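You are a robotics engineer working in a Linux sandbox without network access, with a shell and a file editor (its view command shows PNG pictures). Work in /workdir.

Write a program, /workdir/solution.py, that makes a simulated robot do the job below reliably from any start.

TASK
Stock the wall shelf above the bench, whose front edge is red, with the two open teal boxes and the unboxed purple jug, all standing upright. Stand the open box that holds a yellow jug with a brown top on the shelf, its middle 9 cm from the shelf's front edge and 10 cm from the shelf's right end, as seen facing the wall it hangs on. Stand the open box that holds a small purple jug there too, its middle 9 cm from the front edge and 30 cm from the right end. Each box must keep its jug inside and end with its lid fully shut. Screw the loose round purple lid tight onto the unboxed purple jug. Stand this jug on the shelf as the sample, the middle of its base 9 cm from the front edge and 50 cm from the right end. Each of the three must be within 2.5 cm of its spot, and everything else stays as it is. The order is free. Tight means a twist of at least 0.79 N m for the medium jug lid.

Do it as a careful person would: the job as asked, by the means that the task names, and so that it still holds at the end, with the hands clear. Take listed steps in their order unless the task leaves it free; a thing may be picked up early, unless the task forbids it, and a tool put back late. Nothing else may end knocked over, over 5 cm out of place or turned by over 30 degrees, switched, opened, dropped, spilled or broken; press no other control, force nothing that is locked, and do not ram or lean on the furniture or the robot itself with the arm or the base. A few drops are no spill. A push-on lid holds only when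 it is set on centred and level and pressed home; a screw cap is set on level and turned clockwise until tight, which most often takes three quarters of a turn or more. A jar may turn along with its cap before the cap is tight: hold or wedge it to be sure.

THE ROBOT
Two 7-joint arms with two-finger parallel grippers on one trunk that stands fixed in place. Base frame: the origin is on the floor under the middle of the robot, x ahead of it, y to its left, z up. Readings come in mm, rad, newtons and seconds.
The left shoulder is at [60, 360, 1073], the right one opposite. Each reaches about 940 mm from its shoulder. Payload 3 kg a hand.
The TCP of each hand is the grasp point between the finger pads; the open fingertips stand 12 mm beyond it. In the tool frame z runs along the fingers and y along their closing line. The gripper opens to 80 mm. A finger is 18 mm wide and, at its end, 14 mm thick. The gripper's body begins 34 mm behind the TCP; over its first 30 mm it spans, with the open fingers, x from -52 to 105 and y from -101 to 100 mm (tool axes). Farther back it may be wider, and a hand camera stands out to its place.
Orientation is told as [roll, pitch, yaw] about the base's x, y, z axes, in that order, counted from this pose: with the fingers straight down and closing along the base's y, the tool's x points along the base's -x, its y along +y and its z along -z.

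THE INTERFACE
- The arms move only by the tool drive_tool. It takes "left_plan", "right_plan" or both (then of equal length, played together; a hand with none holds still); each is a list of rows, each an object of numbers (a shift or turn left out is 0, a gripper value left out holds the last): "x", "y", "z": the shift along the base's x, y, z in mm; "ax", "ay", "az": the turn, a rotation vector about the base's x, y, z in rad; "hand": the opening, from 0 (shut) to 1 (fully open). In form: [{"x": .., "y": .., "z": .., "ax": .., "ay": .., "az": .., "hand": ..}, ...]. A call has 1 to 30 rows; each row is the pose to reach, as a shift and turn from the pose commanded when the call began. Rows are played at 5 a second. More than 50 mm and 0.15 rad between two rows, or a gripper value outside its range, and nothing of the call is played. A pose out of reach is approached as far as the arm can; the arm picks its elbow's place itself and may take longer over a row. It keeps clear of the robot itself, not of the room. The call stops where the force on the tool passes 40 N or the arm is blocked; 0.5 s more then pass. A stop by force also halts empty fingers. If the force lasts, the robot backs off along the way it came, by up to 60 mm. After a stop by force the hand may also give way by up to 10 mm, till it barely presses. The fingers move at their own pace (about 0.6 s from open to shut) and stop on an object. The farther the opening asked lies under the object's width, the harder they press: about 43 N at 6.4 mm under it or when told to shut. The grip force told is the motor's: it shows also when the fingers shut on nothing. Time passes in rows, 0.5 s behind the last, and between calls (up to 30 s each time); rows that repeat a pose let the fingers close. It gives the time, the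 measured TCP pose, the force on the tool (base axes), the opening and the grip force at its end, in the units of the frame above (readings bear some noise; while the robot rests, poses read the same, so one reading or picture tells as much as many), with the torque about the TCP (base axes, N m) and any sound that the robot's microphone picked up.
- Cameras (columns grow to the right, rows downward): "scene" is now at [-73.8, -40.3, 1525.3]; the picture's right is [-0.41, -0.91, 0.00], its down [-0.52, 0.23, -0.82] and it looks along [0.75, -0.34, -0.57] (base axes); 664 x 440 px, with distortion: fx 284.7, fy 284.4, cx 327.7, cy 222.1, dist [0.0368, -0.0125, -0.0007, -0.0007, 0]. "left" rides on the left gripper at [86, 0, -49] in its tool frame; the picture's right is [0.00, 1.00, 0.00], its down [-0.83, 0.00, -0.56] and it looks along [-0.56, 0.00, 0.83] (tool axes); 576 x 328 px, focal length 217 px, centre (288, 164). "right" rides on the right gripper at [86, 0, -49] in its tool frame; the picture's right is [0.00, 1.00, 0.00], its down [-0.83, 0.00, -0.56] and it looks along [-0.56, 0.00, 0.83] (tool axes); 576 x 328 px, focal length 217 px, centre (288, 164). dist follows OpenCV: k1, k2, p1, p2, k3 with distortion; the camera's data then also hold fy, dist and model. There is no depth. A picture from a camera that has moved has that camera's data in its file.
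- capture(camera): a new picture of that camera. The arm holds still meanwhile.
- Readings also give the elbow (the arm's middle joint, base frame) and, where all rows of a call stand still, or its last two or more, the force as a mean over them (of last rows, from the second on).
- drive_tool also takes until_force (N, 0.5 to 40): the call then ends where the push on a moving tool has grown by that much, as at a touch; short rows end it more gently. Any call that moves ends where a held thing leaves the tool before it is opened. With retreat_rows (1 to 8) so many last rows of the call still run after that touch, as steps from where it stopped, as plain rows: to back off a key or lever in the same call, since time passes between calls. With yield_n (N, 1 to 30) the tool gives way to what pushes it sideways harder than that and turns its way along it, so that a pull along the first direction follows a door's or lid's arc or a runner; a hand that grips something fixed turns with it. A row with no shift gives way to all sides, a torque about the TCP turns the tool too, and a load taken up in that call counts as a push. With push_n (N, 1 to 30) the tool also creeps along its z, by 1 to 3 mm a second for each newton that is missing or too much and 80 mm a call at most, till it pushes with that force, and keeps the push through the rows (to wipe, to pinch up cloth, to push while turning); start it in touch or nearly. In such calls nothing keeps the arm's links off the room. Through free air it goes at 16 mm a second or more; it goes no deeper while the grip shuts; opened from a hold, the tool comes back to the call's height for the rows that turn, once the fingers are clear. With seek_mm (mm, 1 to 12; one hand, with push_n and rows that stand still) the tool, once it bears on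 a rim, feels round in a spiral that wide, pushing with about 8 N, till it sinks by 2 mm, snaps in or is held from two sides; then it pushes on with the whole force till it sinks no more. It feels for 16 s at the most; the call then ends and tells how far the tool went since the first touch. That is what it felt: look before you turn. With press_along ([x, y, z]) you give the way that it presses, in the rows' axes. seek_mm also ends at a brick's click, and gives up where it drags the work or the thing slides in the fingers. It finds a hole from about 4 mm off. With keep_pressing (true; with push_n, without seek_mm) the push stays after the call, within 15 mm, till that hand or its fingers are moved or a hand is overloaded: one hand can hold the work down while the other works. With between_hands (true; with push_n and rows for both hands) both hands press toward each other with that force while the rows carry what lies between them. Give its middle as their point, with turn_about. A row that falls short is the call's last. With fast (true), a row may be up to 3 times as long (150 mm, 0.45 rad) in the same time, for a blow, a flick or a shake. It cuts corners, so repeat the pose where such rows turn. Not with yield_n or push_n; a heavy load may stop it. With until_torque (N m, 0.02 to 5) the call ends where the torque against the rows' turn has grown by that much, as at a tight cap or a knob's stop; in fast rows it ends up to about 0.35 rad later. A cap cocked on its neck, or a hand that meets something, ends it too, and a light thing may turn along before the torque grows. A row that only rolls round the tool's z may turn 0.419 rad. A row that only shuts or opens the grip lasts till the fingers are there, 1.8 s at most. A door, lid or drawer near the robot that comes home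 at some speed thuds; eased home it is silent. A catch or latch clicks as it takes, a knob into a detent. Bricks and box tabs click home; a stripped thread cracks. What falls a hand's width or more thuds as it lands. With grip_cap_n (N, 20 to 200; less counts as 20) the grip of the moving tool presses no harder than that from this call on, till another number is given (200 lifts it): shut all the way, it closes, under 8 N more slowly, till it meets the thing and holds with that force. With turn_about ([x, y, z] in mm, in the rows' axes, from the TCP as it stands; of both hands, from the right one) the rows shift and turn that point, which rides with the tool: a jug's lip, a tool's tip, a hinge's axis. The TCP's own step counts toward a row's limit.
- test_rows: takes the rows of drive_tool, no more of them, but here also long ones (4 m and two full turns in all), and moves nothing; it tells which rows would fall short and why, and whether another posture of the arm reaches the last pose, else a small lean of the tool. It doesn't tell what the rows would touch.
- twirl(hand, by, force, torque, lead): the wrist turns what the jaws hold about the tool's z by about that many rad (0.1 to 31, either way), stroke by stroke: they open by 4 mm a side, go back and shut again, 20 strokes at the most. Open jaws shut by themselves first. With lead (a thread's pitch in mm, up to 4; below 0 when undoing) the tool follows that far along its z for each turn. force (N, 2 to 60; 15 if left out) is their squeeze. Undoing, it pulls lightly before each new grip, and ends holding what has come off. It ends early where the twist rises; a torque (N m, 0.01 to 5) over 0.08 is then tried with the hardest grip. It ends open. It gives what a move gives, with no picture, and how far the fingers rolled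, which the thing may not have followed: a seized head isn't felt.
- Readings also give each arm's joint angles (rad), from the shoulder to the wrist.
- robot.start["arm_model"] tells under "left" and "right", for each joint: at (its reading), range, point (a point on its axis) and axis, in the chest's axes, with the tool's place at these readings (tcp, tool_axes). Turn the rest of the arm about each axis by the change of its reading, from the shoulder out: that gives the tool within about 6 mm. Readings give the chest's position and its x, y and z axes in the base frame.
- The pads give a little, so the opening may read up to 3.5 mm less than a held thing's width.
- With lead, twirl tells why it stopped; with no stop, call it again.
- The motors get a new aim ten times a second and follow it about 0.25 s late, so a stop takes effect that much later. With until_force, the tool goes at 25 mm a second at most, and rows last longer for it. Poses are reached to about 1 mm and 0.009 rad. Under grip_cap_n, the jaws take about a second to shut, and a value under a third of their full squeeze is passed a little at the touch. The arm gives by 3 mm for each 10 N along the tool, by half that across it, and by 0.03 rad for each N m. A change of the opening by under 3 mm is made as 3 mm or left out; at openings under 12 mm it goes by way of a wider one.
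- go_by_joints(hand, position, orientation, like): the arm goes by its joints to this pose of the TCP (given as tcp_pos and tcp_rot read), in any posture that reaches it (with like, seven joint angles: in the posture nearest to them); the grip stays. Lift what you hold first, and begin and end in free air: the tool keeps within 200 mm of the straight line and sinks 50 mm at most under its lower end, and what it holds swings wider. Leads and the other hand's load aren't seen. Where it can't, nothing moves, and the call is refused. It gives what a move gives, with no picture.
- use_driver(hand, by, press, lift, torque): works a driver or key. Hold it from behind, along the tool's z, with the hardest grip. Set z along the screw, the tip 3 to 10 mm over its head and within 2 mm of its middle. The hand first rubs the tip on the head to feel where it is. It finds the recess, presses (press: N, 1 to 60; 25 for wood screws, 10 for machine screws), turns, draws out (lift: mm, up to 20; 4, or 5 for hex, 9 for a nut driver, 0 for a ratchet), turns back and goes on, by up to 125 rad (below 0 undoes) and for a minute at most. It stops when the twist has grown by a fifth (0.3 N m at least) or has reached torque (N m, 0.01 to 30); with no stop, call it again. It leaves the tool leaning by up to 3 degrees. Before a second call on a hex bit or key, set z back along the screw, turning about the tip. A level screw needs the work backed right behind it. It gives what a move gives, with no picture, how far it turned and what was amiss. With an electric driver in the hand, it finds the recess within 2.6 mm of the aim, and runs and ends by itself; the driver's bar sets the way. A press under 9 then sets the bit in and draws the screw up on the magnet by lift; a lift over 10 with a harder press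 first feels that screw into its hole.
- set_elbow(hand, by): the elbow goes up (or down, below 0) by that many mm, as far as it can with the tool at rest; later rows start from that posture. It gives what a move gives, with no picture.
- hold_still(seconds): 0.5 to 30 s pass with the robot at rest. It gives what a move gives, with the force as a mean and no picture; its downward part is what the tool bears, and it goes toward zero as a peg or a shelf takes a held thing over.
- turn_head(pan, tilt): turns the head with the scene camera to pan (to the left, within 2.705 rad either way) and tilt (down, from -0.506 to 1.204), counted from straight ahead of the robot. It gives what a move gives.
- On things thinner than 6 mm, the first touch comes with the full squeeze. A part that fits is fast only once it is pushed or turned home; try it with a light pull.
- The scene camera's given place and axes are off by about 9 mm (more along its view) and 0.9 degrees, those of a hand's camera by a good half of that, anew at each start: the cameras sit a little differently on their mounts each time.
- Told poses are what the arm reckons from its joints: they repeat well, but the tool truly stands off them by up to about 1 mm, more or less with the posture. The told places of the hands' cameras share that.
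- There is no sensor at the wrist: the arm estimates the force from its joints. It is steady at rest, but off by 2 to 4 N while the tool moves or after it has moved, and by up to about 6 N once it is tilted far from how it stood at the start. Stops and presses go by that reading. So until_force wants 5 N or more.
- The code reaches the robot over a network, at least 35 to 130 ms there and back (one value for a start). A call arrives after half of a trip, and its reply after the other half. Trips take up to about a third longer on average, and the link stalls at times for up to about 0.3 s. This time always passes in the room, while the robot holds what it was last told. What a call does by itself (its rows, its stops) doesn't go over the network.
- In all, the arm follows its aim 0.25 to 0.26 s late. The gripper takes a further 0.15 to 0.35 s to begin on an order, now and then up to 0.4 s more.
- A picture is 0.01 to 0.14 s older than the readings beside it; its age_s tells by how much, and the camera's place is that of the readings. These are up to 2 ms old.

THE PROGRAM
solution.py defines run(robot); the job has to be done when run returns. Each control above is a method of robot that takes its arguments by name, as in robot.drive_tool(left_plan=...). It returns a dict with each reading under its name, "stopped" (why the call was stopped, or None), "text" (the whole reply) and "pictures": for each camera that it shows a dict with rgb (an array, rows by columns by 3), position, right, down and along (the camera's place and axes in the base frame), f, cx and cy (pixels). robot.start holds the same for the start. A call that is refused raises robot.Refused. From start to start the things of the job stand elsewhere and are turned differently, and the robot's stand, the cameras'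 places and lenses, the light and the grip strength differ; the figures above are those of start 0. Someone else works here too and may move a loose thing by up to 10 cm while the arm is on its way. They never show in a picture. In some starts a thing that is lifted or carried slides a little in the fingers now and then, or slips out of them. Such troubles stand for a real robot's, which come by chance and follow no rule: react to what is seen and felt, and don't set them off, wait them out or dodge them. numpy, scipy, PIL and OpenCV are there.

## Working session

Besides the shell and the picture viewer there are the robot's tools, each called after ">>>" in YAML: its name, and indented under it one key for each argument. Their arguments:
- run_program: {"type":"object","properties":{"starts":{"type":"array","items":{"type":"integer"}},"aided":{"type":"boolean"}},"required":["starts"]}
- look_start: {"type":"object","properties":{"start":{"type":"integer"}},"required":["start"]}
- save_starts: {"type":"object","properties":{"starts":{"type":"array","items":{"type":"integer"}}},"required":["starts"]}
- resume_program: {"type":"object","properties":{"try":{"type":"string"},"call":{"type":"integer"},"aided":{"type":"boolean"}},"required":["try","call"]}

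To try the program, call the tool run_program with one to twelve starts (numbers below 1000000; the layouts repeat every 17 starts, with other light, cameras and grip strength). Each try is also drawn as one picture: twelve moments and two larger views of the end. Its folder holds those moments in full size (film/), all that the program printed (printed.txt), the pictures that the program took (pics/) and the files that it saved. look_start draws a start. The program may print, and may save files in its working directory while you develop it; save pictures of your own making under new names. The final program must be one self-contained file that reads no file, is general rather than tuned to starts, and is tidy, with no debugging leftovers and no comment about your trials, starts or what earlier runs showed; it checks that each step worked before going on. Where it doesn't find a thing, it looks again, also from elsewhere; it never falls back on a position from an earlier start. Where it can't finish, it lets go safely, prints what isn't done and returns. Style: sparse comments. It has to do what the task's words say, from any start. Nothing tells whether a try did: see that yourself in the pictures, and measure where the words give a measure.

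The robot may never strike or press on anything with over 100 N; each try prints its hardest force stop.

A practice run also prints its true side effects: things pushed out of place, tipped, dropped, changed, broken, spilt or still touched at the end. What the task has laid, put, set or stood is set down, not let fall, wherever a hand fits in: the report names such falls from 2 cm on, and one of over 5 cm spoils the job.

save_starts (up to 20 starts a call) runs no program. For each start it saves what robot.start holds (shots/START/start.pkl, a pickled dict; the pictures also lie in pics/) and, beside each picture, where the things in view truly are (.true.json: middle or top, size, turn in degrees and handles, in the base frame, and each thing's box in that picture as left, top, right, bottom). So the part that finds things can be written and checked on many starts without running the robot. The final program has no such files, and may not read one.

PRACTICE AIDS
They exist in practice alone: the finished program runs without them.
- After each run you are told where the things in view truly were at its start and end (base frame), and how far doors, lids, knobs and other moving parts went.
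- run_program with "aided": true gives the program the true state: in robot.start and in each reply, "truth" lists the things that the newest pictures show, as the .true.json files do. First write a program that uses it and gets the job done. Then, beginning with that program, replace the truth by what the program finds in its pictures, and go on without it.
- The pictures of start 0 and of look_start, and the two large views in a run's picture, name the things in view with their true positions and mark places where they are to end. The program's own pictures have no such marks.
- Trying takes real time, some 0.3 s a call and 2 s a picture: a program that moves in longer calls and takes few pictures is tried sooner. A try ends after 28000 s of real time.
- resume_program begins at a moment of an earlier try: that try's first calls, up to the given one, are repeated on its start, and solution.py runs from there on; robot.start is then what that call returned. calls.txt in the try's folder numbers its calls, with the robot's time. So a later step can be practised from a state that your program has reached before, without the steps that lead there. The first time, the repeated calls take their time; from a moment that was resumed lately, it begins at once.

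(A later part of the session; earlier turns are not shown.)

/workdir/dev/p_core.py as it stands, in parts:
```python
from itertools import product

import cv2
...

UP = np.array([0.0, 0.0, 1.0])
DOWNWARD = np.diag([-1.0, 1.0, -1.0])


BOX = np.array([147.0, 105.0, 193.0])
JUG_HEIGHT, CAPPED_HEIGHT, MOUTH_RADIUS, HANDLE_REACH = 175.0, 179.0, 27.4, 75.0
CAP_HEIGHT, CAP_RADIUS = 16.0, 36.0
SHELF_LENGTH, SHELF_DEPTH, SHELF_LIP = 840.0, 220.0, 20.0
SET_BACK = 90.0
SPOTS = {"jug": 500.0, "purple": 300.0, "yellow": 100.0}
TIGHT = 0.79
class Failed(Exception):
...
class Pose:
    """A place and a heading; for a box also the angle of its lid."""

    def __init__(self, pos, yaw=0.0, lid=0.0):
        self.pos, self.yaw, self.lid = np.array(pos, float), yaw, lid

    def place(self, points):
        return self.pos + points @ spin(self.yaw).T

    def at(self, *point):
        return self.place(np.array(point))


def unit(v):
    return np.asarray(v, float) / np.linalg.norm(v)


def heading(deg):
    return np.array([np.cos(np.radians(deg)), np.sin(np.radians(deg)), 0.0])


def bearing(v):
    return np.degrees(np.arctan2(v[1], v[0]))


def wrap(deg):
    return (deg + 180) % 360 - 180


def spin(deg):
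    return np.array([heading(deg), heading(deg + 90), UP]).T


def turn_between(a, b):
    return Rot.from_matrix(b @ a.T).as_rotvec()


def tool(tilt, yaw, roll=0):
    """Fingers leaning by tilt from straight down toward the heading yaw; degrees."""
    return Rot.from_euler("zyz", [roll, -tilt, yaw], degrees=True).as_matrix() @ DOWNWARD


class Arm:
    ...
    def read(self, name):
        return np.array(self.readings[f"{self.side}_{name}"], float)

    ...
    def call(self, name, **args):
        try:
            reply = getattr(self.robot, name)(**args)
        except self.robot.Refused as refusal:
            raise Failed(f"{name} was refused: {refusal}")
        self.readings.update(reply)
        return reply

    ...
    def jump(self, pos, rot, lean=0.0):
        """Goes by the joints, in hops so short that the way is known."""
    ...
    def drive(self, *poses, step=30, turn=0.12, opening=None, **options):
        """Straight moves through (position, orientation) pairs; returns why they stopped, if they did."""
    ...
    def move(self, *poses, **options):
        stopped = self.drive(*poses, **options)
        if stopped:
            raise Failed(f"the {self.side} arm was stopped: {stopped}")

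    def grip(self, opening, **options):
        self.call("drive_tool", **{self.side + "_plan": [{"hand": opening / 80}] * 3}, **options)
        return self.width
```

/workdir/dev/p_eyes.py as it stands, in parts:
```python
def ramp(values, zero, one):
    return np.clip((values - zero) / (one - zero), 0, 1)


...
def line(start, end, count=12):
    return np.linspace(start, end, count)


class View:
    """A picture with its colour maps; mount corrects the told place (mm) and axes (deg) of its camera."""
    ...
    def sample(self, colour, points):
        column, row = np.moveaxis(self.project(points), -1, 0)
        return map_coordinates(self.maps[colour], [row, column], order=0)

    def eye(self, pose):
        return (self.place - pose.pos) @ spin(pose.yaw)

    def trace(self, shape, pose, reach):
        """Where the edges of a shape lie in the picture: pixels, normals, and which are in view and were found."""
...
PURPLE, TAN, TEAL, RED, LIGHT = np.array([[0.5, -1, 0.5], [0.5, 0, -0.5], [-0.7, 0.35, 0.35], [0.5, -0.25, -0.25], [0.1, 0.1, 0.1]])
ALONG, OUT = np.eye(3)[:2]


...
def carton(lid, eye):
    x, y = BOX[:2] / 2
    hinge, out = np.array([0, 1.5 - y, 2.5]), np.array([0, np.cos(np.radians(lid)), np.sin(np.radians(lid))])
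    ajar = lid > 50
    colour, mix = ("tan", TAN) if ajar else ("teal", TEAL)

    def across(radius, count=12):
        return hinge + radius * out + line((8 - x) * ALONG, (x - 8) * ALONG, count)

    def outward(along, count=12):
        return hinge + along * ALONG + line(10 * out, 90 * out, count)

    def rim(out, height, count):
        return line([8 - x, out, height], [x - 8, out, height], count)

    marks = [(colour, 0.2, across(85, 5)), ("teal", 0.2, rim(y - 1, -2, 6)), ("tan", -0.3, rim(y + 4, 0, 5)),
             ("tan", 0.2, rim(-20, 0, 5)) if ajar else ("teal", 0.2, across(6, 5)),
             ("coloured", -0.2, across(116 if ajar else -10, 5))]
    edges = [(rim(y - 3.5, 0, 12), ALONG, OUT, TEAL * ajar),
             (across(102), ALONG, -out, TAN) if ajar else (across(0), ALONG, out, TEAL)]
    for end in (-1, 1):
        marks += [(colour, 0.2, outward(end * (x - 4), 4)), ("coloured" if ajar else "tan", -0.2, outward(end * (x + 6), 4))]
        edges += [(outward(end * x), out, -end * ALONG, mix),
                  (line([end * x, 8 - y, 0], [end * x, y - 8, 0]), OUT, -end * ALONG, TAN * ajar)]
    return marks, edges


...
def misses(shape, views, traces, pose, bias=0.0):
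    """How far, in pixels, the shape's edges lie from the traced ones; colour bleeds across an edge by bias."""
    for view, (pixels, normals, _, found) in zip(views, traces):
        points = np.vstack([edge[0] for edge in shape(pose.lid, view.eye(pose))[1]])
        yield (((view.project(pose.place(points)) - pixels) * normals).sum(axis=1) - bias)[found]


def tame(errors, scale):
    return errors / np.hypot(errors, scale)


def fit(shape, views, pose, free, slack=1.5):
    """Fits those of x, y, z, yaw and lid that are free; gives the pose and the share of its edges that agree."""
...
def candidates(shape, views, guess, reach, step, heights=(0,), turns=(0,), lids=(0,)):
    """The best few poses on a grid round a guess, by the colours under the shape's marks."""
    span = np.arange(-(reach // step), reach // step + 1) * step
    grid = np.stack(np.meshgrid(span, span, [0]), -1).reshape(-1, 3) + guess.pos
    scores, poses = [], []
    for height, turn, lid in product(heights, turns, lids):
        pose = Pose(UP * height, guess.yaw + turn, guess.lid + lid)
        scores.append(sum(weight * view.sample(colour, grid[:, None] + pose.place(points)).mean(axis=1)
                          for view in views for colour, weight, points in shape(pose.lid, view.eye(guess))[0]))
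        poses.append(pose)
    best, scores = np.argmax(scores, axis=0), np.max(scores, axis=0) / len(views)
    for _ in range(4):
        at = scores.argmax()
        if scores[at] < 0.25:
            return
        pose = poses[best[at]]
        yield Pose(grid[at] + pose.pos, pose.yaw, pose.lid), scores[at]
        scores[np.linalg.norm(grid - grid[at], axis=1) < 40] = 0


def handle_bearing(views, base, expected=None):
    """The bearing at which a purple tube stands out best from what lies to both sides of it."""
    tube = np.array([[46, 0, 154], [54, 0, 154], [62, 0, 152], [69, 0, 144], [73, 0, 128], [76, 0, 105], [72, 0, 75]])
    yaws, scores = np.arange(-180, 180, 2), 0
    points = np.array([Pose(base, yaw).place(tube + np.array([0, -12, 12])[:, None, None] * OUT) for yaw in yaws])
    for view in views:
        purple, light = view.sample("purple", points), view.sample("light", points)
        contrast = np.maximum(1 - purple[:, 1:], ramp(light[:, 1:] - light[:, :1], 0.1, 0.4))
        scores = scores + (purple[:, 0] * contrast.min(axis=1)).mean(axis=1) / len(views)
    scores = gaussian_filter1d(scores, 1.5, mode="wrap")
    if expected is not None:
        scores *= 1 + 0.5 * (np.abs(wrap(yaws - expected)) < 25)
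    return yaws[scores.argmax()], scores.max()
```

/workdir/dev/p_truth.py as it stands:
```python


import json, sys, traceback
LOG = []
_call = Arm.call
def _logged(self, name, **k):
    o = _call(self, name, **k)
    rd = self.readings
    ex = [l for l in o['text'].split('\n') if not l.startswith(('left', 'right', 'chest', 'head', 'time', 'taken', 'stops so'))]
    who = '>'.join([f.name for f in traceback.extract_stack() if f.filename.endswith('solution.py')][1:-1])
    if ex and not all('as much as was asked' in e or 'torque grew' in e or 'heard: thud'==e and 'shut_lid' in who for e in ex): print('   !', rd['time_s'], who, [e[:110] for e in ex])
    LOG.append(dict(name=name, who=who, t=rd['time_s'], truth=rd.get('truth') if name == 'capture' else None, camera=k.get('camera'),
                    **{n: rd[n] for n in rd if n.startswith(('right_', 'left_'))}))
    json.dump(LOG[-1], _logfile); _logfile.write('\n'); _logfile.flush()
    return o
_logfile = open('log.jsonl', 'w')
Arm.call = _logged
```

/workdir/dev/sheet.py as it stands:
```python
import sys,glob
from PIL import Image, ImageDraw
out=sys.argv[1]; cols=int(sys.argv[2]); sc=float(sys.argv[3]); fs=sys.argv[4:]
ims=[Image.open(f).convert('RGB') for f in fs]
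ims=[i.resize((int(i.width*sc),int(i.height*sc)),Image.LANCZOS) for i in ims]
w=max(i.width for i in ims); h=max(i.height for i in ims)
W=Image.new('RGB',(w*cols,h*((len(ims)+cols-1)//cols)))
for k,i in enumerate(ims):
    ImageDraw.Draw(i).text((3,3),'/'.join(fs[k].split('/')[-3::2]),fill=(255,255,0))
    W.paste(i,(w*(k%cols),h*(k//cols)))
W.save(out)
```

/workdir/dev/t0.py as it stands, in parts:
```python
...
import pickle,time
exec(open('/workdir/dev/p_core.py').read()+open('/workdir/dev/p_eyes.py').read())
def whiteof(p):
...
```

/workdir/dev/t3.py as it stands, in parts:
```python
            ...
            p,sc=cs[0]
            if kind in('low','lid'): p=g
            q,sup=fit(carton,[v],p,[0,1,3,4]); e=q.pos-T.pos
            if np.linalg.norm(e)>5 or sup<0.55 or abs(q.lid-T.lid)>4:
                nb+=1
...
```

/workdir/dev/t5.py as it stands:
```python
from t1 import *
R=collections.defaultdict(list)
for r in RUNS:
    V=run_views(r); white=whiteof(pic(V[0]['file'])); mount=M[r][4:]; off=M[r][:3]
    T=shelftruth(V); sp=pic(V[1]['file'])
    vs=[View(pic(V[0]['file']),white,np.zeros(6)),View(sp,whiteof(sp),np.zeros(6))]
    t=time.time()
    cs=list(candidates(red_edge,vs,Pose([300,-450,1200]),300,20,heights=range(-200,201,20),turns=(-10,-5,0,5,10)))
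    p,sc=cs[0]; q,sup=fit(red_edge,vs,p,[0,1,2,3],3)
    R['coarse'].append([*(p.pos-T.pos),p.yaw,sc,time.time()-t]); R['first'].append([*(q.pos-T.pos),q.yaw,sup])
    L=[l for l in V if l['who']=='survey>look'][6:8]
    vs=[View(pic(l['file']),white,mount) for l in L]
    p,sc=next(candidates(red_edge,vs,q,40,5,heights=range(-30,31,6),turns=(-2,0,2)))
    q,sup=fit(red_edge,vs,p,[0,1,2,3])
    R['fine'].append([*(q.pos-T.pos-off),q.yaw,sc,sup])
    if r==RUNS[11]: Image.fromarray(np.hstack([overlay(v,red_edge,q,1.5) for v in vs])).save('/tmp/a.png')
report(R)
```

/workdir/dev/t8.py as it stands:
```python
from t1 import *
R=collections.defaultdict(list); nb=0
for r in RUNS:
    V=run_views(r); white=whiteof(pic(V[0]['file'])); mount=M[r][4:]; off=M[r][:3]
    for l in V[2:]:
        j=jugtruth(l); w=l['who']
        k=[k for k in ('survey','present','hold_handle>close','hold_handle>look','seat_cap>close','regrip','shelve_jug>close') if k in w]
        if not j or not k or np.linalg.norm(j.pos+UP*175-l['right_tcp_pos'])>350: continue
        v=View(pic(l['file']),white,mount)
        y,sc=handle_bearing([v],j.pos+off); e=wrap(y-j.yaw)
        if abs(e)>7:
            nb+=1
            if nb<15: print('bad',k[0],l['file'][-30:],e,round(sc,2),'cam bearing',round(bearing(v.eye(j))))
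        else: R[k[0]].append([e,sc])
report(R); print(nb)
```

```bash
cd /workdir/dev; sed -i "s/    if r==RUNS\[11\]/    if abs(q.pos-T.pos).max()>6: print(r,p.pos-T.pos,q.pos-T.pos,[l['file'] for l in L])\n    if r==RUNS[11]/" t5.py; python3 t5.py | head -3; python3 sheet.py /tmp/a.png 2 1 ../runs/013_start6/pics/032_right.png ../runs/014_start14/pics/021_right.png
```

```text
/workdir/runs/014_start10 [-10.55069358 -31.80655726 -47.33462445] [25.47807238  0.41046457 -1.72180394] ['/workdir/runs/014_start10/pics/025_right.png', '/workdir/runs/014_start10/pics/027_right.png']
coarse                       n 20 mean [ 0.  -5.5 -8.   0.   0.9  0.6] sd [16.6 17.2 22.3  0.   0.   0. ] min [-35.   -45.   -60.     0.     0.83   0.53] max [25.  25.  40.   0.   1.   0.6]
first                        n 20 mean [-2.5  4.8  4.2 -0.   0.9] sd [ 9.7 11.  15.9  0.3  0.1] min [-34.29 -21.81 -29.33  -0.81   0.78] max [13.1 25.1 32.8  0.7  1. ]
```

View /tmp/a.png

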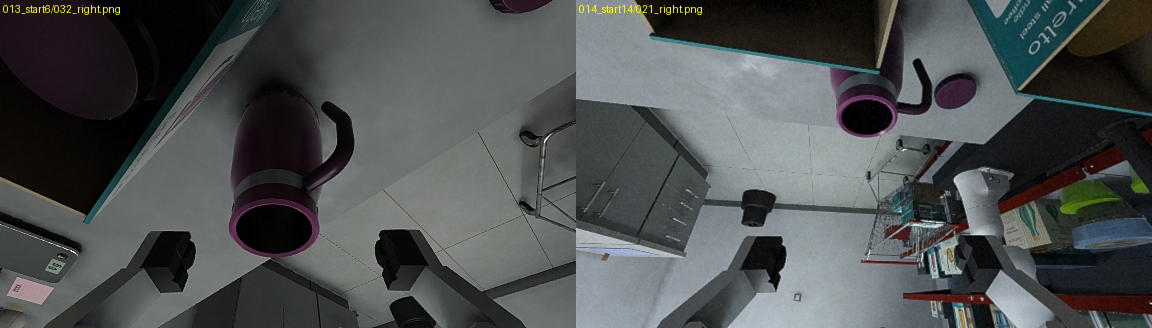

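```bash
cd /workdir/dev; python3 - <<'E'
s=open('p_eyes.py').read()
s=s.replace('''        contrast = np.maximum(1 - purple[:, 1:], ramp(light[:, 1:] - light[:, :1], 0.1, 0.4))
        scores = scores + (purple[:, 0] * contrast.min(axis=1)).mean(axis=1) / len(views)
''','''        contrast = np.maximum(1 - purple[:, 1:], 0.7 * ramp(light[:, 1:] - light[:, :1], 0.1, 0.4)).min(axis=1)
        rays, top = unit(points[:, 0] - view.place), base + UP * JUG_HEIGHT - view.place
        hidden = np.linalg.norm(rays * top[2] / rays[..., 2:] - top, axis=-1) < CAP_RADIUS
        scores = scores + (purple[:, 0] * contrast * ~hidden).mean(axis=1) / len(views)
''')
open('p_eyes.py','w').write(s)
s=open('p_core.py').read()
s=s.replace("return np.asarray(v, float) / np.linalg.norm(v)","return v / np.linalg.norm(v, axis=-1, keepdims=True)")
open('p_core.py','w').write(s)
E
sed -i "s/if abs(e)>7:/if abs(e)>7 and sc>0.15:/; s/else: R\[k\[0\]\]/elif abs(e)<=7: R[k[0]]/" t8.py; python3 t8.py; sed -i "s/if kind in('low','lid'): p=g/pass/; s/abs(q.lid-T.lid)>4/abs(q.lid-T.lid)>8/" t3.py; python3 t3.py | grep -v '^over'
```

```text
bad survey 014_start14/pics/021_right.png 78.0 0.58 cam bearing 100
survey                       n 99 mean [-0.5  0.6] sd [0.9 0.2] min [-2.    0.12] max [2.  0.9]
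present                      n 44 mean [0.6 0.4] sd [1.6 0.1] min [-2.    0.16] max [7.  0.6]
hold_handle>close            n 19 mean [0.3 0.5] sd [0.6 0. ] min [-1.    0.39] max [2.  0.5]
hold_handle>look             n 18 mean [0.3 0.4] sd [0.4 0. ] min [0.   0.39] max [1.  0.5]
regrip                       n 19 mean [0.5 0.4] sd [0.6 0. ] min [0.   0.34] max [2.  0.4]
shelve_jug>close             n 23 mean [-0.4  0.7] sd [0.8 0.1] min [-2.    0.61] max [1.  0.8]
seat_cap>close               n 10 mean [0.4 0.4] sd [1.2 0. ] min [-2.    0.31] max [2.  0.4]
1
bad lid /013_start6/pics/179_right.png [-5.5  8.7  0. ] [-6.  9.  0.] 0.4 0.83 0.95
bad lid /013_start6/pics/217_right.png [-4.8  7.2  0. ] [-8. -2.  0.] 0.5 0.83 0.93
bad lid /013_start9/pics/207_right.png [-2.   6.9  0. ] [0. 6. 0.] 0.7 0.83 0.88
high                         n 36 mean [-0.8 -0.4  0.1 -1.6  0.9  1. ] sd [0.3 0.4 0.1 0.9 0.  0. ] min [-1.67 -1.35 -0.09 -4.63  0.82  0.88] max [-0.4  0.3  0.4 -0.4  1.   1. ]
lid                          n 52 mean [-1.9  0.7  1.4  0.2  0.9  0.9] sd [1.1 2.  0.7 0.5 0.  0. ] min [-5.47 -1.85 -0.84 -0.81  0.8   0.83] max [-0.2  8.7  2.7  1.5  1.   1. ]
lidshut                      n 36 mean [-0.7  1.1 -0.7 -0.9  0.9  1. ] sd [0.8 1.2 0.3 0.3 0.  0. ] min [-2.92 -1.63 -1.34 -1.6   0.8   1.  ] max [ 0.5  3.4  0.1 -0.2  1.   1. ]
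low                          n 36 mean [-1.9  0.4  0.  -1.5  0.6  0.9] sd [1.3 0.4 0.1 0.9 0.1 0.1] min [-4.08 -0.39 -0.26 -3.21  0.47  0.69] max [-0.1  0.9  0.3 -0.1  0.7  1. ]
3
```

```bash
cd /workdir/dev; cp p_job.py p_job_aided.py; python3 - <<'E'
s=open('p_eyes.py').read()
s=s.replace('''             (across(102), ALONG, -out, TAN) if ajar else (across(0), ALONG, out, TEAL)]
''','''             (across(102), ALONG, -out, TAN) if ajar else (across(0), ALONG, out, TEAL),
             (line([-x, -y, -10], [-x, -y, -90]), UP, OUT, TEAL * (eye[0] < -x - 30 and eye[1] > -y))]
''')
s=s.replace('''        yield Pose(grid[at] + pose.pos, pose.yaw, pose.lid), scores[at]
''','''        yield Pose(grid[at] + pose.pos, pose.yaw, pose.lid)
''')
s=s.replace('''def handle_bearing(views, base, expected=None):
''','''def locate(shape, views, guess, reach, step, free=(0, 1), slack=1.5, **grid):
    for pose in candidates(shape, views, guess, reach, step, **grid):
        pose, share = fit(shape, views, pose, free, slack)
        if share > 0.6:
            yield pose


def handle_bearing(views, jug):
''')
s=s.replace("Pose(base, yaw)","Pose(jug.pos, yaw)").replace("base + UP * JUG_HEIGHT - view.place","jug.pos + UP * JUG_HEIGHT - view.place")
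a=s.index("    if expected is not None:")
s=s[:a]+'''    favoured = scores * (1 + 0.4 * (np.abs(wrap(yaws - jug.yaw)) < 25))
    return yaws[favoured.argmax()] if scores.max() > 0.15 else jug.yaw


class Eyes:
    """The finders take views, a guess and how far round it to look; they give a pose or None."""

    def __init__(self, arm):
        self.arm, self.whites = arm, {}
        self.mounts = {"right": np.zeros(6), "scene": np.zeros(6)}

    def look(self, camera="right"):
        picture = self.arm.call("capture", camera=camera)["pictures"][camera]
        if camera not in self.whites:
            pixels = picture["rgb"].reshape(-1, 3) + 1.0
            pixels = pixels[pixels[:, 1] >= np.percentile(pixels[:, 1], 25)]
            self.whites[camera] = np.median(pixels / pixels[:, 1:2], axis=0)
        return View(picture, self.whites[camera], self.mounts[camera])

    def calibrate(self, views, jugs):
        """Corrects the hand camera's mount till the views agree on the jug's place; None if they cannot."""
        mount, traces = self.mounts["right"], [view.trace(open_jug, Pose(jug.pos), 4) for view, jug in zip(views, jugs)]

        def errors(values):
            mount[:] = values[4:]
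            return list(misses(open_jug, views, traces, Pose(values[:3]), values[3]))

        values, spread = np.r_[jugs[-1].pos, 0.0, mount], [10, 10, 10, 1, 1, 1]
        for scale in (30, 5, 1):
            values = least_squares(lambda v: np.r_[scale * tame(np.concatenate(errors(v)), scale), v[4:] / spread], values).x
        if max(np.median(np.abs(part)) for part in errors(values)) < 1.2:
            return Pose(values[:3], handle_bearing(views, Pose(values[:3])))
        mount[:] = 0
        return None

    def shelf(self, views, guess, reach, slack=1.5):
        grid = {"heights": np.linspace(-0.7, 0.7, 21) * reach, "turns": np.linspace(-1, 1, 5) * reach / 30}
        return next(locate(red_edge, views, guess, reach, reach / 15, (0, 1, 2, 3), slack, **grid), None)

    def mouth(self, views, guess, reach):
        """The open jug, at a height that is not yet known."""
        heights = np.linspace(-0.5, 0.5, 13) * reach
        return next(locate(open_jug, views, guess, reach, 3, (0, 1, 2), heights=heights), None)

    def cap(self, views, guess, reach):
        return next(locate(round_lid, views, guess, reach, 4), None)

    def jug(self, views, guess, reach):
        jug = next(locate(open_jug, views, guess, reach, 2.5), None)
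        if not jug:
            cap = self.cap(views, Pose(guess.at(0, 0, CAPPED_HEIGHT + 1)), reach)
            jug = cap and Pose(cap.at(0, 0, -CAPPED_HEIGHT - 1), guess.yaw, capped=True)
        if jug:
            jug.yaw = handle_bearing(views, jug)
        return jug

    def box(self, content, views, guess, reach, lids=(0,)):
        """The box with a "purple" or a "yellow" jug in it, or, with None, any."""
        turns = np.arange(-30, 31, 6)
        for box in locate(carton, views, guess, reach, 5, (0, 1, 3, 4), turns=turns, lids=lids):
            inside = box.place(line([-25, 0, -37], [45, 0, -37]))
            purple = np.mean([view.sample("purple", inside) for view in views]) > 0.25
            if content in (None, "purple" if purple else "yellow"):
                return box
        return None
'''
open('p_eyes.py','w').write(s)
s=open('p_core.py').read()
s=s.replace('''    """A place and a heading; for a box also the angle of its lid."""

    def __init__(self, pos, yaw=0.0, lid=0.0):
        self.pos, self.yaw, self.lid = np.array(pos, float), yaw, lid
''','''    """A place and a heading: of a jug its base and handle, of a box its rim and the angle of its lid."""

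    def __init__(self, pos, yaw=0.0, lid=0.0, capped=False):
        self.pos, self.yaw, self.lid, self.capped = np.array(pos, float), yaw, lid, capped
''')
s=s.replace("from itertools import product\n","from contextlib import suppress\nfrom functools import partial\nfrom itertools import product\n")
s=s.replace("UP = np.array([0.0, 0.0, 1.0])\nDOWNWARD = np.diag([-1.0, 1.0, -1.0])\n\n\n","ALONG, OUT, UP = np.eye(3)\nDOWNWARD = np.diag([-1.0, 1.0, -1.0])\n\n")
s=s.replace("SHELF_LENGTH, SHELF_DEPTH, SHELF_LIP = 840.0, 220.0, 20.0","SHELF_LENGTH = 840.0")
open('p_core.py','w').write(s)
s=open('p_eyes.py').read()
s=s.replace("ALONG, OUT = np.eye(3)[:2]\n","")
open('p_eyes.py','w').write(s)
E
cat > p_job.py <<'E'


def cuboid(*spans):
    return np.stack(np.meshgrid(*[np.linspace(a, b, int((b - a) / 20) + 2) for a, b in spans]), -1).reshape(-1, 3)


HAND = np.vstack([cuboid((-32, 32), (-101, 101), (-110, -34)), cuboid((-52, 106), (-22, 22), (-100, -36)),
                  cuboid((-10, 10), (-60, 60), (-34, 12)), cuboid((-55, 55), (-55, 55), (-250, -110))])


def gap(points, pose, low, high):
    local = (points - pose.pos) @ spin(pose.yaw)
    return np.linalg.norm(np.maximum(np.maximum(low - local, local - high), 0), axis=-1).min()


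def apart(a, b):
    return np.linalg.norm((a - b)[:2])


class Job:
    def __init__(self, robot):
        readings = dict(robot.start)
        self.right, self.left = Arm(robot, "right", readings), Arm(robot, "left", readings)
        self.eyes = Eyes(self.right)
        self.bench = self.shelf = self.jug = self.cap = None
        self.boxes, self.shelved, self.trail, self.turned = {}, {}, [], 0.0

    def room(self, points, jug=False):
        """Least distance from the points to the boxes and, if asked, to the jug."""
        gaps = [999.0]
        for box in self.boxes.values():
            gaps += [gap(points, box, [-74, -53, -193], [74, 53, 0]), gap(points, box, [-74, -130, 0], [74, -53, 90])]
        if jug:
            gaps.append(gap(points, self.jug, [-51, -51, 0], [82, 51, JUG_HEIGHT]))
        return min(gaps)

    def roomiest(self, pos, choices, jug=False, enough=30):
        """The first of the (tilt, yaw, roll) choices that leaves the hand enough room, else the best."""
        return max(choices, key=lambda choice: min(enough, self.room(pos + HAND @ tool(*choice).T, jug)))

    def travel(self, pos, rot, lean=0.0):
        """Takes the right hand to a pose by a way above the things on the bench."""
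        arm, clear = self.right, pos[2] if self.bench is None else self.bench + 300
        if apart(pos, arm.pos) > 30 or np.linalg.norm(turn_between(arm.rot, rot)) > 0.3:
            if arm.pos[2] < clear - 5:
                arm.move((arm.pos + UP * (clear - arm.pos[2]), None))
            arm.jump(pos + UP * max(0, clear - pos[2]), rot, lean)
        if np.linalg.norm(pos - arm.pos) > 1:
            arm.move((pos, rot))

    def search(self, find, guess, name):
        """Looks for a thing from high up and from several sides."""
        for along, out, yaw in ((130, 300, 0), (300, 380, 30), (280, 330, 90), (380, 400, 170), (100, 450, -30)):
            self.travel(self.shelf.at(along, out, 100), tool(0, yaw))
            seen = find([self.eyes.look()], guess, 300)
            if seen:
                return seen
        raise Failed(f"the {name} is not to be seen")

    def close_in(self, find, guess, name, vantage):
        """Follows a thing with the hand till it is seen to stand where the hand is aimed."""
        for _ in range(6):
            self.travel(*vantage(guess))
            seen = find([self.eyes.look()], guess, 120)
            if seen and apart(seen.pos, guess.pos) < 5 and abs(wrap(seen.yaw - guess.yaw)) < 10:
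                return seen
            guess = seen or self.search(find, guess, name)
        raise Failed(f"the {name} does not keep still")

    def take(self, pos, rot, widths, back=22):
        """Moves in gently along the fingers and grips; the opening must then lie within the widths."""
        arm = self.right
        arm.move((pos - back * rot[:, 2], rot))
        if arm.drive((pos, rot), until_force=8) and arm.drive((pos, rot), until_force=8):
            raise Failed("the fingers met something on their way in")
        if not widths[0] < arm.grip(0) < widths[1]:
            raise Failed(f"the fingers shut to {arm.width} mm")
        self.trail = [(pos, rot)]

    def carry(self, *poses, **options):
        arm, width = self.right, self.right.width
        for pose in poses:
            stopped = arm.drive(pose, **{"step": 22, **options})
            if arm.width < width - max(1.5, width / 10):
                self.trail = []
                raise Failed("it slipped out of the fingers")
            if stopped:
                raise Failed(stopped)
            self.trail.append((arm.pos, arm.rot))

    def touch_down(self, pos):
        """Lowers the load till it is borne, twice at the same height, near pos."""
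        touch = np.inf
        for _ in range(5):
            if self.right.drive((pos - UP * 14, None), until_force=7, step=4) and touch - self.right.pos[2] < 1.5:
                return
            touch = self.right.pos[2]
        raise Failed("no support was felt")

    def release(self, opening):
        self.trail = []
        self.right.grip(opening)

    def leave_shelf(self):
        arm = self.right
        along, out, up = (arm.pos - self.shelf.pos) @ spin(self.shelf.yaw)
        if out < 100 and up > 0:
            up = max(up + 30, 240)
            arm.drive((self.shelf.at(along, out + 15, up), None), (self.shelf.at(min(along, 300), 150, up), None))

    def let_go(self):
        """Clears both hands; a load goes back along its way and is set down."""
        arm = self.right
        if self.bench is None:
            return
        if self.left.pos[2] < self.bench + 300:
            self.release_handle()
        if self.trail and arm.width > 1:
            start, rot = self.trail[0]
            if np.linalg.norm(turn_between(arm.rot, self.trail[-1][1])) > 0.3:
                self.travel(*self.trail[-1])
            arm.drive(*self.trail[:0:-1], (start + UP * 25, rot), step=20)
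            with suppress(Failed):
                self.touch_down(start)
        self.release(36 if arm.width < 40 else 80)
        arm.drive((arm.pos - 50 * arm.rot[:, 2], None))
        self.leave_shelf()

    def attempt(self, label, step, *args):
        for _ in range(5):
            try:
                step(*args)
                return True
            except Failed as trouble:
                print(f"{label}: {trouble}")
            with suppress(Failed):
                self.let_go()
        return False

    def park_left(self):
        self.left.jump(self.left.shoulder + [370, 40, 175], tool(0, -10))

    def find_shelf(self):
        arm, eyes = self.right, self.eyes
        for pan in (-0.5, -0.8, -0.2, 1.2):
            self.shelf = eyes.shelf([eyes.look(), eyes.look("scene")], Pose(arm.shoulder + [240, -90, 130]), 300, slack=4)
            arm.call("turn_head", pan=1.2 if self.shelf else pan, tilt=0.3 if self.shelf else 0.55)
            if self.shelf:
                return
            arm.jump(arm.shoulder + [260, 150, 420], tool(15, np.degrees(pan) - 20))
        raise Failed("the shelf is not to be seen")

    def calibrate(self):
        """Circles the jug's mouth with the hand camera, which also tells the height of the bench."""
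        jug = self.search(self.eyes.mouth, Pose(self.shelf.at(280, 450, -350)), "open jug")
        views, jugs = [], []
        for tilt, yaw, roll, aside, height in ((0, 10, 0, 80, 160), (0, 10, 0, 0, 85), (0, 100, 0, -110, 260),
                                               (0, 190, 0, -80, 135), (0, 190, 0, 0, 85), (30, 0, 180, 0, 140)):
            self.bench, rot = jug.pos[2], tool(tilt, yaw, roll)
            self.travel(jug.pos + UP * JUG_HEIGHT - rot @ [0, aside, height], rot)
            views.append(self.eyes.look())
            jug = self.eyes.mouth(views[-1:], jug, 50)
            if not jug:
                raise Failed("the jug is no longer where it was")
            jugs.append(jug)
        self.jug = self.eyes.calibrate(views, jugs)
        if not self.jug:
            raise Failed("the views of the jug do not agree")
        self.bench = self.jug.pos[2]

    def measure_shelf(self):
        views = []
        for along, out, up, rot in ((130, 290, 70, tool(35, -70)), (150, 70, 200, tool(0, -70))):
            self.travel(self.shelf.at(along, out, up), rot)
            views.append(self.eyes.look())
        for reach in (70, 35):
            shelf = self.eyes.shelf(views, self.shelf, reach)
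            if not shelf:
                raise Failed("the shelf's red edge could not be measured")
            self.shelf = shelf

    def survey(self):
        self.park_left()
        if not self.shelf:
            self.find_shelf()
        if not self.jug:
            self.calibrate()
        self.measure_shelf()
        middle = self.shelf.at(280, 300, self.bench - self.shelf.pos[2])
        for name in ("yellow", "purple"):
            find = partial(self.eyes.box, name, lids=(-20, 0, 20))
            self.boxes[name] = self.search(find, Pose(middle + UP * BOX[2], self.shelf.yaw, 130), f"{name} jug's box")
        self.cap = self.search(self.eyes.cap, Pose(np.r_[middle[0], self.jug.pos[1], self.bench + CAP_HEIGHT]), "loose lid")

    def free_spot(self, along, other):
        """A place on the bench clear of the boxes and of another thing, no farther out than things already stand."""
        outermost = max(self.jug.pos[1], self.cap.pos[1]) + 30
        near = np.r_[self.shelf.at(along, 0, 0)[0], outermost - 30, self.bench]
        return max(near + cuboid((-20, 20), (-150, 30), (0, 0)), key=lambda spot: min(
            self.room(spot[None] + UP * 50), apart(spot, other.pos) - 50, 160) - 0.05 * apart(spot, near))

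    def well_placed(self, jug, turn, room):
        return jug.capped or abs(wrap(jug.yaw - HANDLE_BEARING)) < turn and self.room(jug.pos[None] + UP * 50) > room

    def present_jug(self):
        """Stands the jug in the open, its handle toward the left hand."""
        arm, neck = self.right, UP * (JUG_HEIGHT - 4)

        def vantage(jug):
            turn = wrap(HANDLE_BEARING - jug.yaw)
            yaws = [wrap(jug.yaw + offset - 85) + 85 for offset in (180, 225, 135, 45, 315, 0)]
            choices = [(0, yaw) for yaw in yaws if -40 < min(yaw, yaw + turn) and max(yaw, yaw + turn) < 205]
            return jug.pos + neck + UP * 55, tool(*self.roomiest(jug.pos + neck, choices))

        for _ in range(4):
            arm.grip(80)
            self.jug = self.close_in(self.eyes.jug, self.jug, "jug", vantage)
            if self.well_placed(self.jug, 20, 75):
                return
            rot, turn = arm.rot, wrap(HANDLE_BEARING - self.jug.yaw)
            self.take(self.jug.pos + neck, rot, (56, 67))
            spot = self.free_spot(345, self.cap)
            self.carry((arm.pos + UP * 15, None), ((arm.pos + spot + neck) / 2 + UP * 15, spin(turn / 2) @ rot),
                       (spot + neck + UP * 15, spin(turn) @ rot), step=15)
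            self.touch_down(spot + neck)
            self.release(80)
            self.jug = Pose(spot, HANDLE_BEARING)
        raise Failed("the jug could not be turned")

    def pick_cap(self):
        """Picks the lid up level; one that lies close to something is first drawn clear with the hand leaning."""
        arm = self.right

        def vantage(cap):
            choices = list(product((0, 20), (60, 90, 30, 120, 0, 150, 180, -30, -60, -90)))
            rot = tool(*self.roomiest(cap.pos, choices, jug=True, enough=30))
            if rot[2, 2] > -0.99:
                rot = tool(*self.roomiest(cap.pos, choices, jug=True, enough=12))
            return cap.pos - 50 * rot[:, 2], rot

        for _ in range(3):
            self.cap = self.close_in(self.eyes.cap, self.cap, "loose lid", vantage)
            if arm.rot[2, 2] < -0.99:
                self.take(self.cap.pos - UP * 2.5, tool(0, bearing(-arm.rot[:, 0])), (66, 75))
                self.carry((arm.pos + UP * 270, None))
                return
            self.take(self.cap.pos, arm.rot, (66, 75))
            self.cap = Pose(self.cap.pos - 50 * heading(bearing(arm.rot[:, 2])))
            self.carry((arm.pos + UP * 8, None), (self.cap.pos + UP * 8, None))
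            self.touch_down(self.cap.pos)
            self.release(80)
            arm.move((arm.pos - 50 * arm.rot[:, 2], None))
        raise Failed("there is no room to grip the lid")

    def look_at_jug(self):
        self.jug = self.close_in(self.eyes.jug, self.jug, "jug", lambda jug: (jug.at(0, 0, JUG_HEIGHT + 110), tool(0, 200)))
        return self.jug

    def hold_handle(self):
        arm = self.left
        for _ in range(5):
            jug = self.look_at_jug()
            if not self.well_placed(jug, 45, 62):
                raise Failed("the jug has been moved")
            rot, out, pos = tool(52, jug.yaw + 180), heading(jug.yaw), jug.at(HANDLE_REACH, 0, 97)
            arm.jump(pos + 70 * out + UP * 120, rot, 0.3)
            arm.move((pos + 45 * out, rot), opening=44)
            seen = self.eyes.jug([self.eyes.look()], jug, 120)
            if seen and apart(seen.pos, jug.pos) < 6:
                if not arm.drive((pos, rot), until_force=8) and 8 < arm.grip(0) < 18:
                    return
            self.release_handle()
        raise Failed("the jug's handle could not be held")

    def release_handle(self):
        arm = self.left
        back = unit(arm.rot[:, 2] * [-1, -1, 0])
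        arm.grip(44)
        arm.move((arm.pos + 60 * back, None), (arm.pos + 80 * back + UP * 150, None))
        self.park_left()

    def regrip_cap(self, yaw):
        arm, rot = self.right, tool(0, yaw)
        arm.grip(80)
        arm.move((self.jug.at(0, 0, CAPPED_HEIGHT + 55) * UP + arm.pos * (1 - UP), None))
        arm.jump(arm.pos, rot)
        jug = self.eyes.jug([self.eyes.look()], self.jug, 40)
        if not jug or not jug.capped:
            raise Failed("the lid is not on the jug")
        self.jug = jug
        self.take(jug.at(0, 0, CAPPED_HEIGHT - 2), rot, (66, 75))
        self.trail = []

    def settle_cap(self):
        felt = self.right.call("drive_tool", right_plan=[{}] * 3, push_n=10, seek_mm=5)["stopped"] or ""
        return self.right.pos[2] < self.bench + CAPPED_HEIGHT + 4 or "two sides" in felt

    def seat_cap(self):
        arm, rot = self.right, tool(0, 200)
        for _ in range(3):
            seat = self.look_at_jug().at(0, 0, CAPPED_HEIGHT + 1)
            if arm.width > 60:
                arm.drive((seat + UP * 24, rot), step=22)
            if arm.width > 60:
                arm.drive((seat - UP * 6, rot), until_force=6)
            if arm.width < 60:
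                raise Failed("the lid slipped out of the fingers")
            if arm.pos[2] < seat[2] + 3 or self.settle_cap():
                self.trail, self.turned = [], 0.0
                return
        raise Failed("the lid does not settle on the neck")

    def tighten(self):
        arm, twists = self.right, []
        arm.call("drive_tool", right_plan=[{}] * 4, push_n=15)
        while len(twists) < 20 and max(twists, default=0) < 1.5 * TIGHT:
            arm.call("drive_tool", right_plan=[{"az": -0.02}] + [{"az": -0.04}] * 3)
            twists.append(arm.read("moment")[2])
        return twists[-1] >= 1.5 * TIGHT or np.mean(twists[-6:]) > 1.17 * TIGHT

    def screw_cap(self):
        arm, backed_off = self.right, False
        for _ in range(8):
            start = arm.rot
            stopped = arm.drive(*[(arm.pos, spin(-turn) @ start) for turn in (60, 120, 175)], turn=0.11,
                                push_n=8, until_torque=0.45)
            turn = np.degrees(np.linalg.norm(turn_between(start, arm.rot)))
            self.turned += turn
            if stopped and self.turned < 240 and not backed_off:
                # A lid that binds so early is cocked: turn it back so that it can drop level.
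                arm.drive((arm.pos, spin(turn / 2) @ arm.rot), (arm.pos, spin(20) @ start), turn=0.11, push_n=5)
                self.turned, backed_off = self.turned - turn - 20, True
            elif stopped:
                self.regrip_cap(self.jug.yaw + 20)
                if self.tighten():
                    arm.grip(80)
                    arm.move((arm.pos + UP * 70, None))
                    return
            self.regrip_cap(200)
        raise Failed("the lid does not come tight")

    def cap_jug(self):
        self.present_jug()
        loose = not self.jug.capped
        if loose:
            self.pick_cap()
        self.hold_handle()
        if loose:
            self.seat_cap()
        else:
            self.regrip_cap(200)
            self.settle_cap()
        self.screw_cap()
        self.release_handle()

    def spot(self, name, forward=0.0):
        return self.shelf.at(SPOTS[name], forward - SET_BACK, 0)

    def shelve_jug(self):
        arm, goal = self.right, Pose(self.spot("jug"))

        def grasp(jug, yaw):
            return jug.pos + UP * (CAPPED_HEIGHT - 7) - 3 * heading(yaw), tool(50, yaw, 180)

        def vantage(jug):
            choices = [(50, yaw, 180) for yaw in (-20, -35, -50, -65, 0)]
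            pos, rot = grasp(jug, self.roomiest(jug.at(0, 0, CAPPED_HEIGHT), choices, enough=20)[1])
            return pos - 60 * rot[:, 2] + UP * 15, rot

        arm.grip(80)
        self.jug = self.close_in(self.eyes.jug, self.jug, "jug", vantage)
        self.take(*grasp(self.jug, bearing(arm.rot[:, 2])), (66, 75), back=50)
        self.carry((arm.pos + UP * 15, None), step=8)
        pos, rot = grasp(goal, self.shelf.yaw - 35)
        self.carry((arm.pos + UP * 280, None), (pos + spin(self.shelf.yaw) @ [-70, 220, 45], rot))
        self.carry((pos + UP * 45, rot), (pos + UP * 22, rot), step=18)
        for _ in range(3):
            self.touch_down(pos)
            self.release(80)
            arm.move((arm.pos - 60 * rot[:, 2] + UP * 10, rot))
            jug = self.eyes.jug([self.eyes.look()], goal, 60)
            if not jug:
                raise Failed("the jug is not standing on the shelf")
            if apart(jug.pos, goal.pos) < 15:
                arm.move((self.shelf.at(290, 110, 230), rot))
                return
            self.take(*grasp(jug, self.shelf.yaw - 35), (66, 75), back=50)
            self.carry((arm.pos + UP * 12, None), (pos + UP * 12, rot), step=10)
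        raise Failed("the jug does not stay on its spot")

    def pinch(self, name, box):
        """The grip on a box's front wall; the hand leans more where it has to reach far."""
        return box.at(8, 51, -20), tool(5 if SPOTS[name] < 200 else 11.5, box.yaw)

    def goal(self, name):
        return Pose(self.spot(name, 4) + UP * BOX[2], self.shelf.yaw, 99)

    def leave_box(self, name):
        arm, out = self.right, heading(self.shelf.yaw + 90)
        pos, rot = self.pinch(name, self.goal(name))
        self.touch_down(pos)
        self.release(36)
        arm.move((arm.pos + 12 * out, rot), (pos + 12 * out + UP * 45, rot), (pos + 120 * out + UP * 60, rot), step=20)

    def shelve_box(self, name):
        arm, out = self.right, heading(self.shelf.yaw + 90)
        find, lean = partial(self.eyes.box, name), -1.1 if SPOTS[name] < 200 else -0.25

        def vantage(box):
            pos, rot = self.pinch(name, box)
            return pos + UP * 100, rot, lean

        arm.grip(32)
        box = self.close_in(find, self.boxes[name], "box", lambda box: (box.at(-20, 10, 190), tool(0, 0), lean))
        self.boxes[name] = box = self.close_in(find, box, "box", vantage)
        self.take(*self.pinch(name, box), (1.2, 6), back=40)
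        self.carry((arm.pos + UP * 15, None), step=8)
        pos, rot = self.pinch(name, self.goal(name))
        self.carry((arm.pos + UP * 300 + out * max(0, 280 - (arm.pos - pos) @ out), None), (pos + 260 * out + UP * 47, rot))
        self.carry((pos + UP * 47, rot), (pos + UP * 25, rot), step=18)
        self.touch_down(pos)
        # The wall folds the open lid upright, which makes room for the fingers behind it.
        hover = pos + UP * (arm.pos[2] - pos[2] + 9)
        self.carry((hover, rot))
        arm.drive((hover - out * 69, rot), until_force=10)
        self.carry((hover, rot), step=15)
        self.leave_box(name)
        del self.boxes[name]

    def shut_lid(self, name):
        arm, goal = self.right, self.goal(name)
        rot, halfway = tool(78, goal.yaw - 28, -90), (goal.at(-60, 130, 125), tool(45, goal.yaw - 20, -45))

        def on_lid(box, angle, radius, off, inward):
            y, z, _ = radius * heading(angle) + off * heading(angle + 90)
            return box.at(inward - BOX[0] / 2, y - BOX[1] / 2, z), rot

        arm.move(halfway, opening=0)
        for _ in range(4):
            arm.move((goal.at(-130, 45, 92), rot))
            view = self.eyes.look()
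            box = self.eyes.box(None, [view], goal, 40, lids=(-goal.lid, -30, -15, 0, 15))
            if box and box.lid < 3:
                arm.move(halfway, (goal.at(0, 240, 60), tool(10, 0)))
                return apart(box.pos, self.spot(name))
            box = box or goal
            if apart(box.pos, self.spot(name)) > 17 and box.lid > 80:
                pos, upright = self.pinch(name, box)
                arm.move(halfway, (pos + UP * 90 + 60 * heading(box.yaw + 90), upright), opening=32)
                self.take(pos, upright, (1.2, 6), back=60)
                self.carry((arm.pos + UP * 9, None), (self.pinch(name, goal)[0] + UP * 9, self.pinch(name, goal)[1]), step=10)
                self.leave_box(name)
                arm.move(halfway, opening=0)
                continue
            arm.move(on_lid(box, box.lid, 68, 26, -28), step=20)
            arm.move(on_lid(box, box.lid, 68, 26, 0), until_force=8)
            angles = np.linspace(max(box.lid - 8, 12), 12, 12)
            arm.move(*[on_lid(box, angle, 70, 18, min(8, (box.lid - angle) / 8)) for angle in angles], step=10)
            arm.drive(on_lid(box, 0, 72, 6, 8), until_force=7, step=1.5)
            arm.move((arm.pos + UP * 30, None))
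        raise Failed("the lid does not stay shut")


def run(robot):
    job, undone = Job(robot), []
    if not job.attempt("survey", job.survey):
        print("Not done: the things of the job were not all found, so none was moved.")
        return
    if not job.attempt("screwing the lid on", job.cap_jug):
        undone += ["lid tight on the jug", "jug on the shelf"]
    elif not job.attempt("shelving the jug", job.shelve_jug):
        undone.append("jug on the shelf")
    for name in ("purple", "yellow"):
        if not job.attempt(f"shelving the {name} jug's box", job.shelve_box, name):
            undone.append(f"{name} jug's box shut and on the shelf")
        elif not job.attempt(f"shutting the {name} jug's box", job.shut_lid, name):
            undone.append(f"{name} jug's box shut")
    print("Not done: " + "; ".join(undone) + "." if undone else "Done.")
E
sed -i 's/^SET_BACK = 90.0/SET_BACK, HANDLE_BEARING = 90.0, 110.0/' p_core.py
cat > p_dev.py <<'E'


def _wrap(name):
    f = getattr(Eyes, name)
    def g(self, *a, **k):
        o = f(self, *a, **k)
        who = '>'.join([x.name for x in traceback.extract_stack() if x.filename.endswith('solution.py')][2:-1])
        json.dump(dict(find=name, who=who, t=self.arm.readings['time_s'], out=o and [*o.pos, float(o.yaw), float(o.lid), o.capped], mount=self.mounts['right'].tolist(), n=len(LOG)), _findfile); _findfile.write('\n'); _findfile.flush()
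        if not o and '>g>jug' not in who: print('   unseen', self.arm.readings['time_s'], name, who)
        return o
    setattr(Eyes, name, g)
_findfile = open('finds.jsonl', 'w')
for _n in ('calibrate', 'shelf', 'mouth', 'cap', 'jug', 'box'): _wrap(_n)
E
cat > mk.sh <<'E'
cd /workdir/dev; cat p_core.py p_eyes.py p_job.py ${@} > ../solution.py; python3 -m pyflakes ../solution.py 2>/dev/null; python3 -c "import ast;ast.parse(open('../solution.py').read())"; wc -l ../solution.py
E
sh mk.sh p_truth.py p_dev.py
```

```text
949 ../solution.py
```

>>> run_program:
  starts: [0,5]
  aided: true

```text
start 0: the program ran to its end; ended at 40 s after 38 calls; force stops 0; side effects: none; picture: runs/015_start0/film.png
truly, at the start (base frame, mm): small jug box middle [680.0, -200.0, 916.0], turned 180.0 degrees; display shelf top [695.0, -555.0, 1200.0], turned 90.0 degrees; small jug box lid middle [680.0, -288.0, 1053.0], turned to 133.7 degrees (shut 0.0, open 170.0); small jug box middle [420.0, -200.0, 916.0], turned 180.0 degrees; small jug box lid middle [420.0, -288.0, 1053.0], turned to 133.7 degrees (shut 0.0, open 170.0); medium vacuum jug middle [612.0, -34.0, 907.0], turned -180.0 degrees
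truly, at the end (base frame, mm): small jug box middle [680.0, -200.0, 916.0], turned 180.0 degrees; display shelf top [695.0, -555.0, 1200.0], turned 90.0 degrees; small jug box lid middle [680.0, -288.0, 1053.0], turned to 133.7 degrees (shut 0.0, open 170.0); small jug box middle [420.0, -200.0, 916.0], turned 180.0 degrees; small jug box lid middle [420.0, -288.0, 1053.0], turned to 133.7 degrees (shut 0.0, open 170.0); medium vacuum jug middle [612.0, -34.0, 907.0], turned -180.0 degrees; small jug lid middle [435.0, -200.0, 968.0], turned 180.0 degrees
truly, parts that move: small jug box lid turns from 0 (shut) to 170 (open) degrees: 133.7 at the start, 133.7 to 133.7 on the way, 133.7 at the end; small jug box lid turns from 0 (shut) to 170 (open) degrees: 133.7 at the start, 133.7 to 133.7 on the way, 133.7 at the end
survey: the right arm has no posture for [ 415. -155. 1261.]
survey: the right arm has no posture for [ 415. -155. 1261.]
survey: the right arm has no posture for [ 415. -155. 1261.]
survey: the right arm has no posture for [ 415. -155. 1261.]
survey: the right arm has no posture for [ 415. -155. 1261.]
Not done: the things of the job were not all found, so none was moved.

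start 5: the program ran to its end; ended at 316 s after 194 calls; force stops 0; side effects: none; picture: runs/015_start5/film.png
truly, at the start (base frame, mm): small jug box middle [680.0, -250.0, 916.0], turned 180.0 degrees; display shelf top [695.0, -605.0, 1200.0], turned 90.0 degrees; small jug box lid middle [680.0, -338.0, 1053.0], turned to 133.7 degrees (shut 0.0, open 170.0); small jug box middle [420.0, -250.0, 916.0], turned 180.0 degrees; small jug box lid middle [420.0, -338.0, 1053.0], turned to 133.7 degrees (shut 0.0, open 170.0); medium vacuum jug middle [626.0, -116.0, 907.0], turned -180.0 degrees
truly, at the end (base frame, mm): small jug box middle [578.0, -578.0, 1296.0], turned 179.0 degrees; display shelf top [695.0, -605.0, 1200.0], turned 90.0 degrees; small jug box lid middle [578.0, -577.0, 1391.0], turned to -0.0 degrees (shut 0.0, open 170.0); small jug box middle [377.0, -579.0, 1296.0], turned 180.0 degrees; small jug box lid middle [377.0, -578.0, 1391.0], turned to -0.0 degrees (shut 0.0, open 170.0); medium vacuum jug middle [776.0, -567.0, 1287.0], turned 95.0 degrees; small jug lid middle [392.0, -579.0, 1348.0], turned 180.0 degrees; small vacuum jug middle [376.0, -579.0, 1278.0], turned 180.0 degrees; small jug lid middle [593.0, -578.0, 1348.0], turned 179.0 degrees; small vacuum jug middle [577.0, -578.0, 1278.0], turned 179.0 degrees
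truly, parts that move: small jug box lid turns from 0 (shut) to 170 (open) degrees: 133.7 at the start, 133.7 to 133.7 on the way, 133.7 at the end; small jug box lid turns from 0 (shut) to 170 (open) degrees: 133.7 at the start, 132.2 to 133.7 on the way, 132.2 at the end; shopping basket right handle turns from 90 (shut) to -12 (open) degrees: 90 at the start, 90 to 90 on the way, 90 at the end; small jug box lid turns from 0 (shut) to 170 (open) degrees: 131.9 at the start, 131.9 to 131.9 on the way, 131.9 at the end; small jug box lid turns from 0 (shut) to 170 (open) degrees: 131.9 at the start, 131.9 to 131.9 on the way, 131.9 at the end; small jug box lid turns from 0 (shut) to 170 (open) degrees: 131.7 at the start, 131.7 to 131.7 on the way, 131.7 at the end; small jug box lid turns from 0 (shut) to 170 (open) degrees: 131.6 at the start, 131.6 to 131.6 on the way, 131.6 at the end; small jug box lid turns from 0 (shut) to 170 (open) degrees: 131.4 at the start, 131.4 to 131.4 on the way, 131.4 at the end
   ! 101.5 attempt>cap_jug>seat_cap>settle_cap ['the right tool went since the first touch: [-2.2, -2.7, -8.2]', 'stopped in row 3 (right hand): it sank and bears again, or is held from two sides; the commanded pose is now t']
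Done.
```

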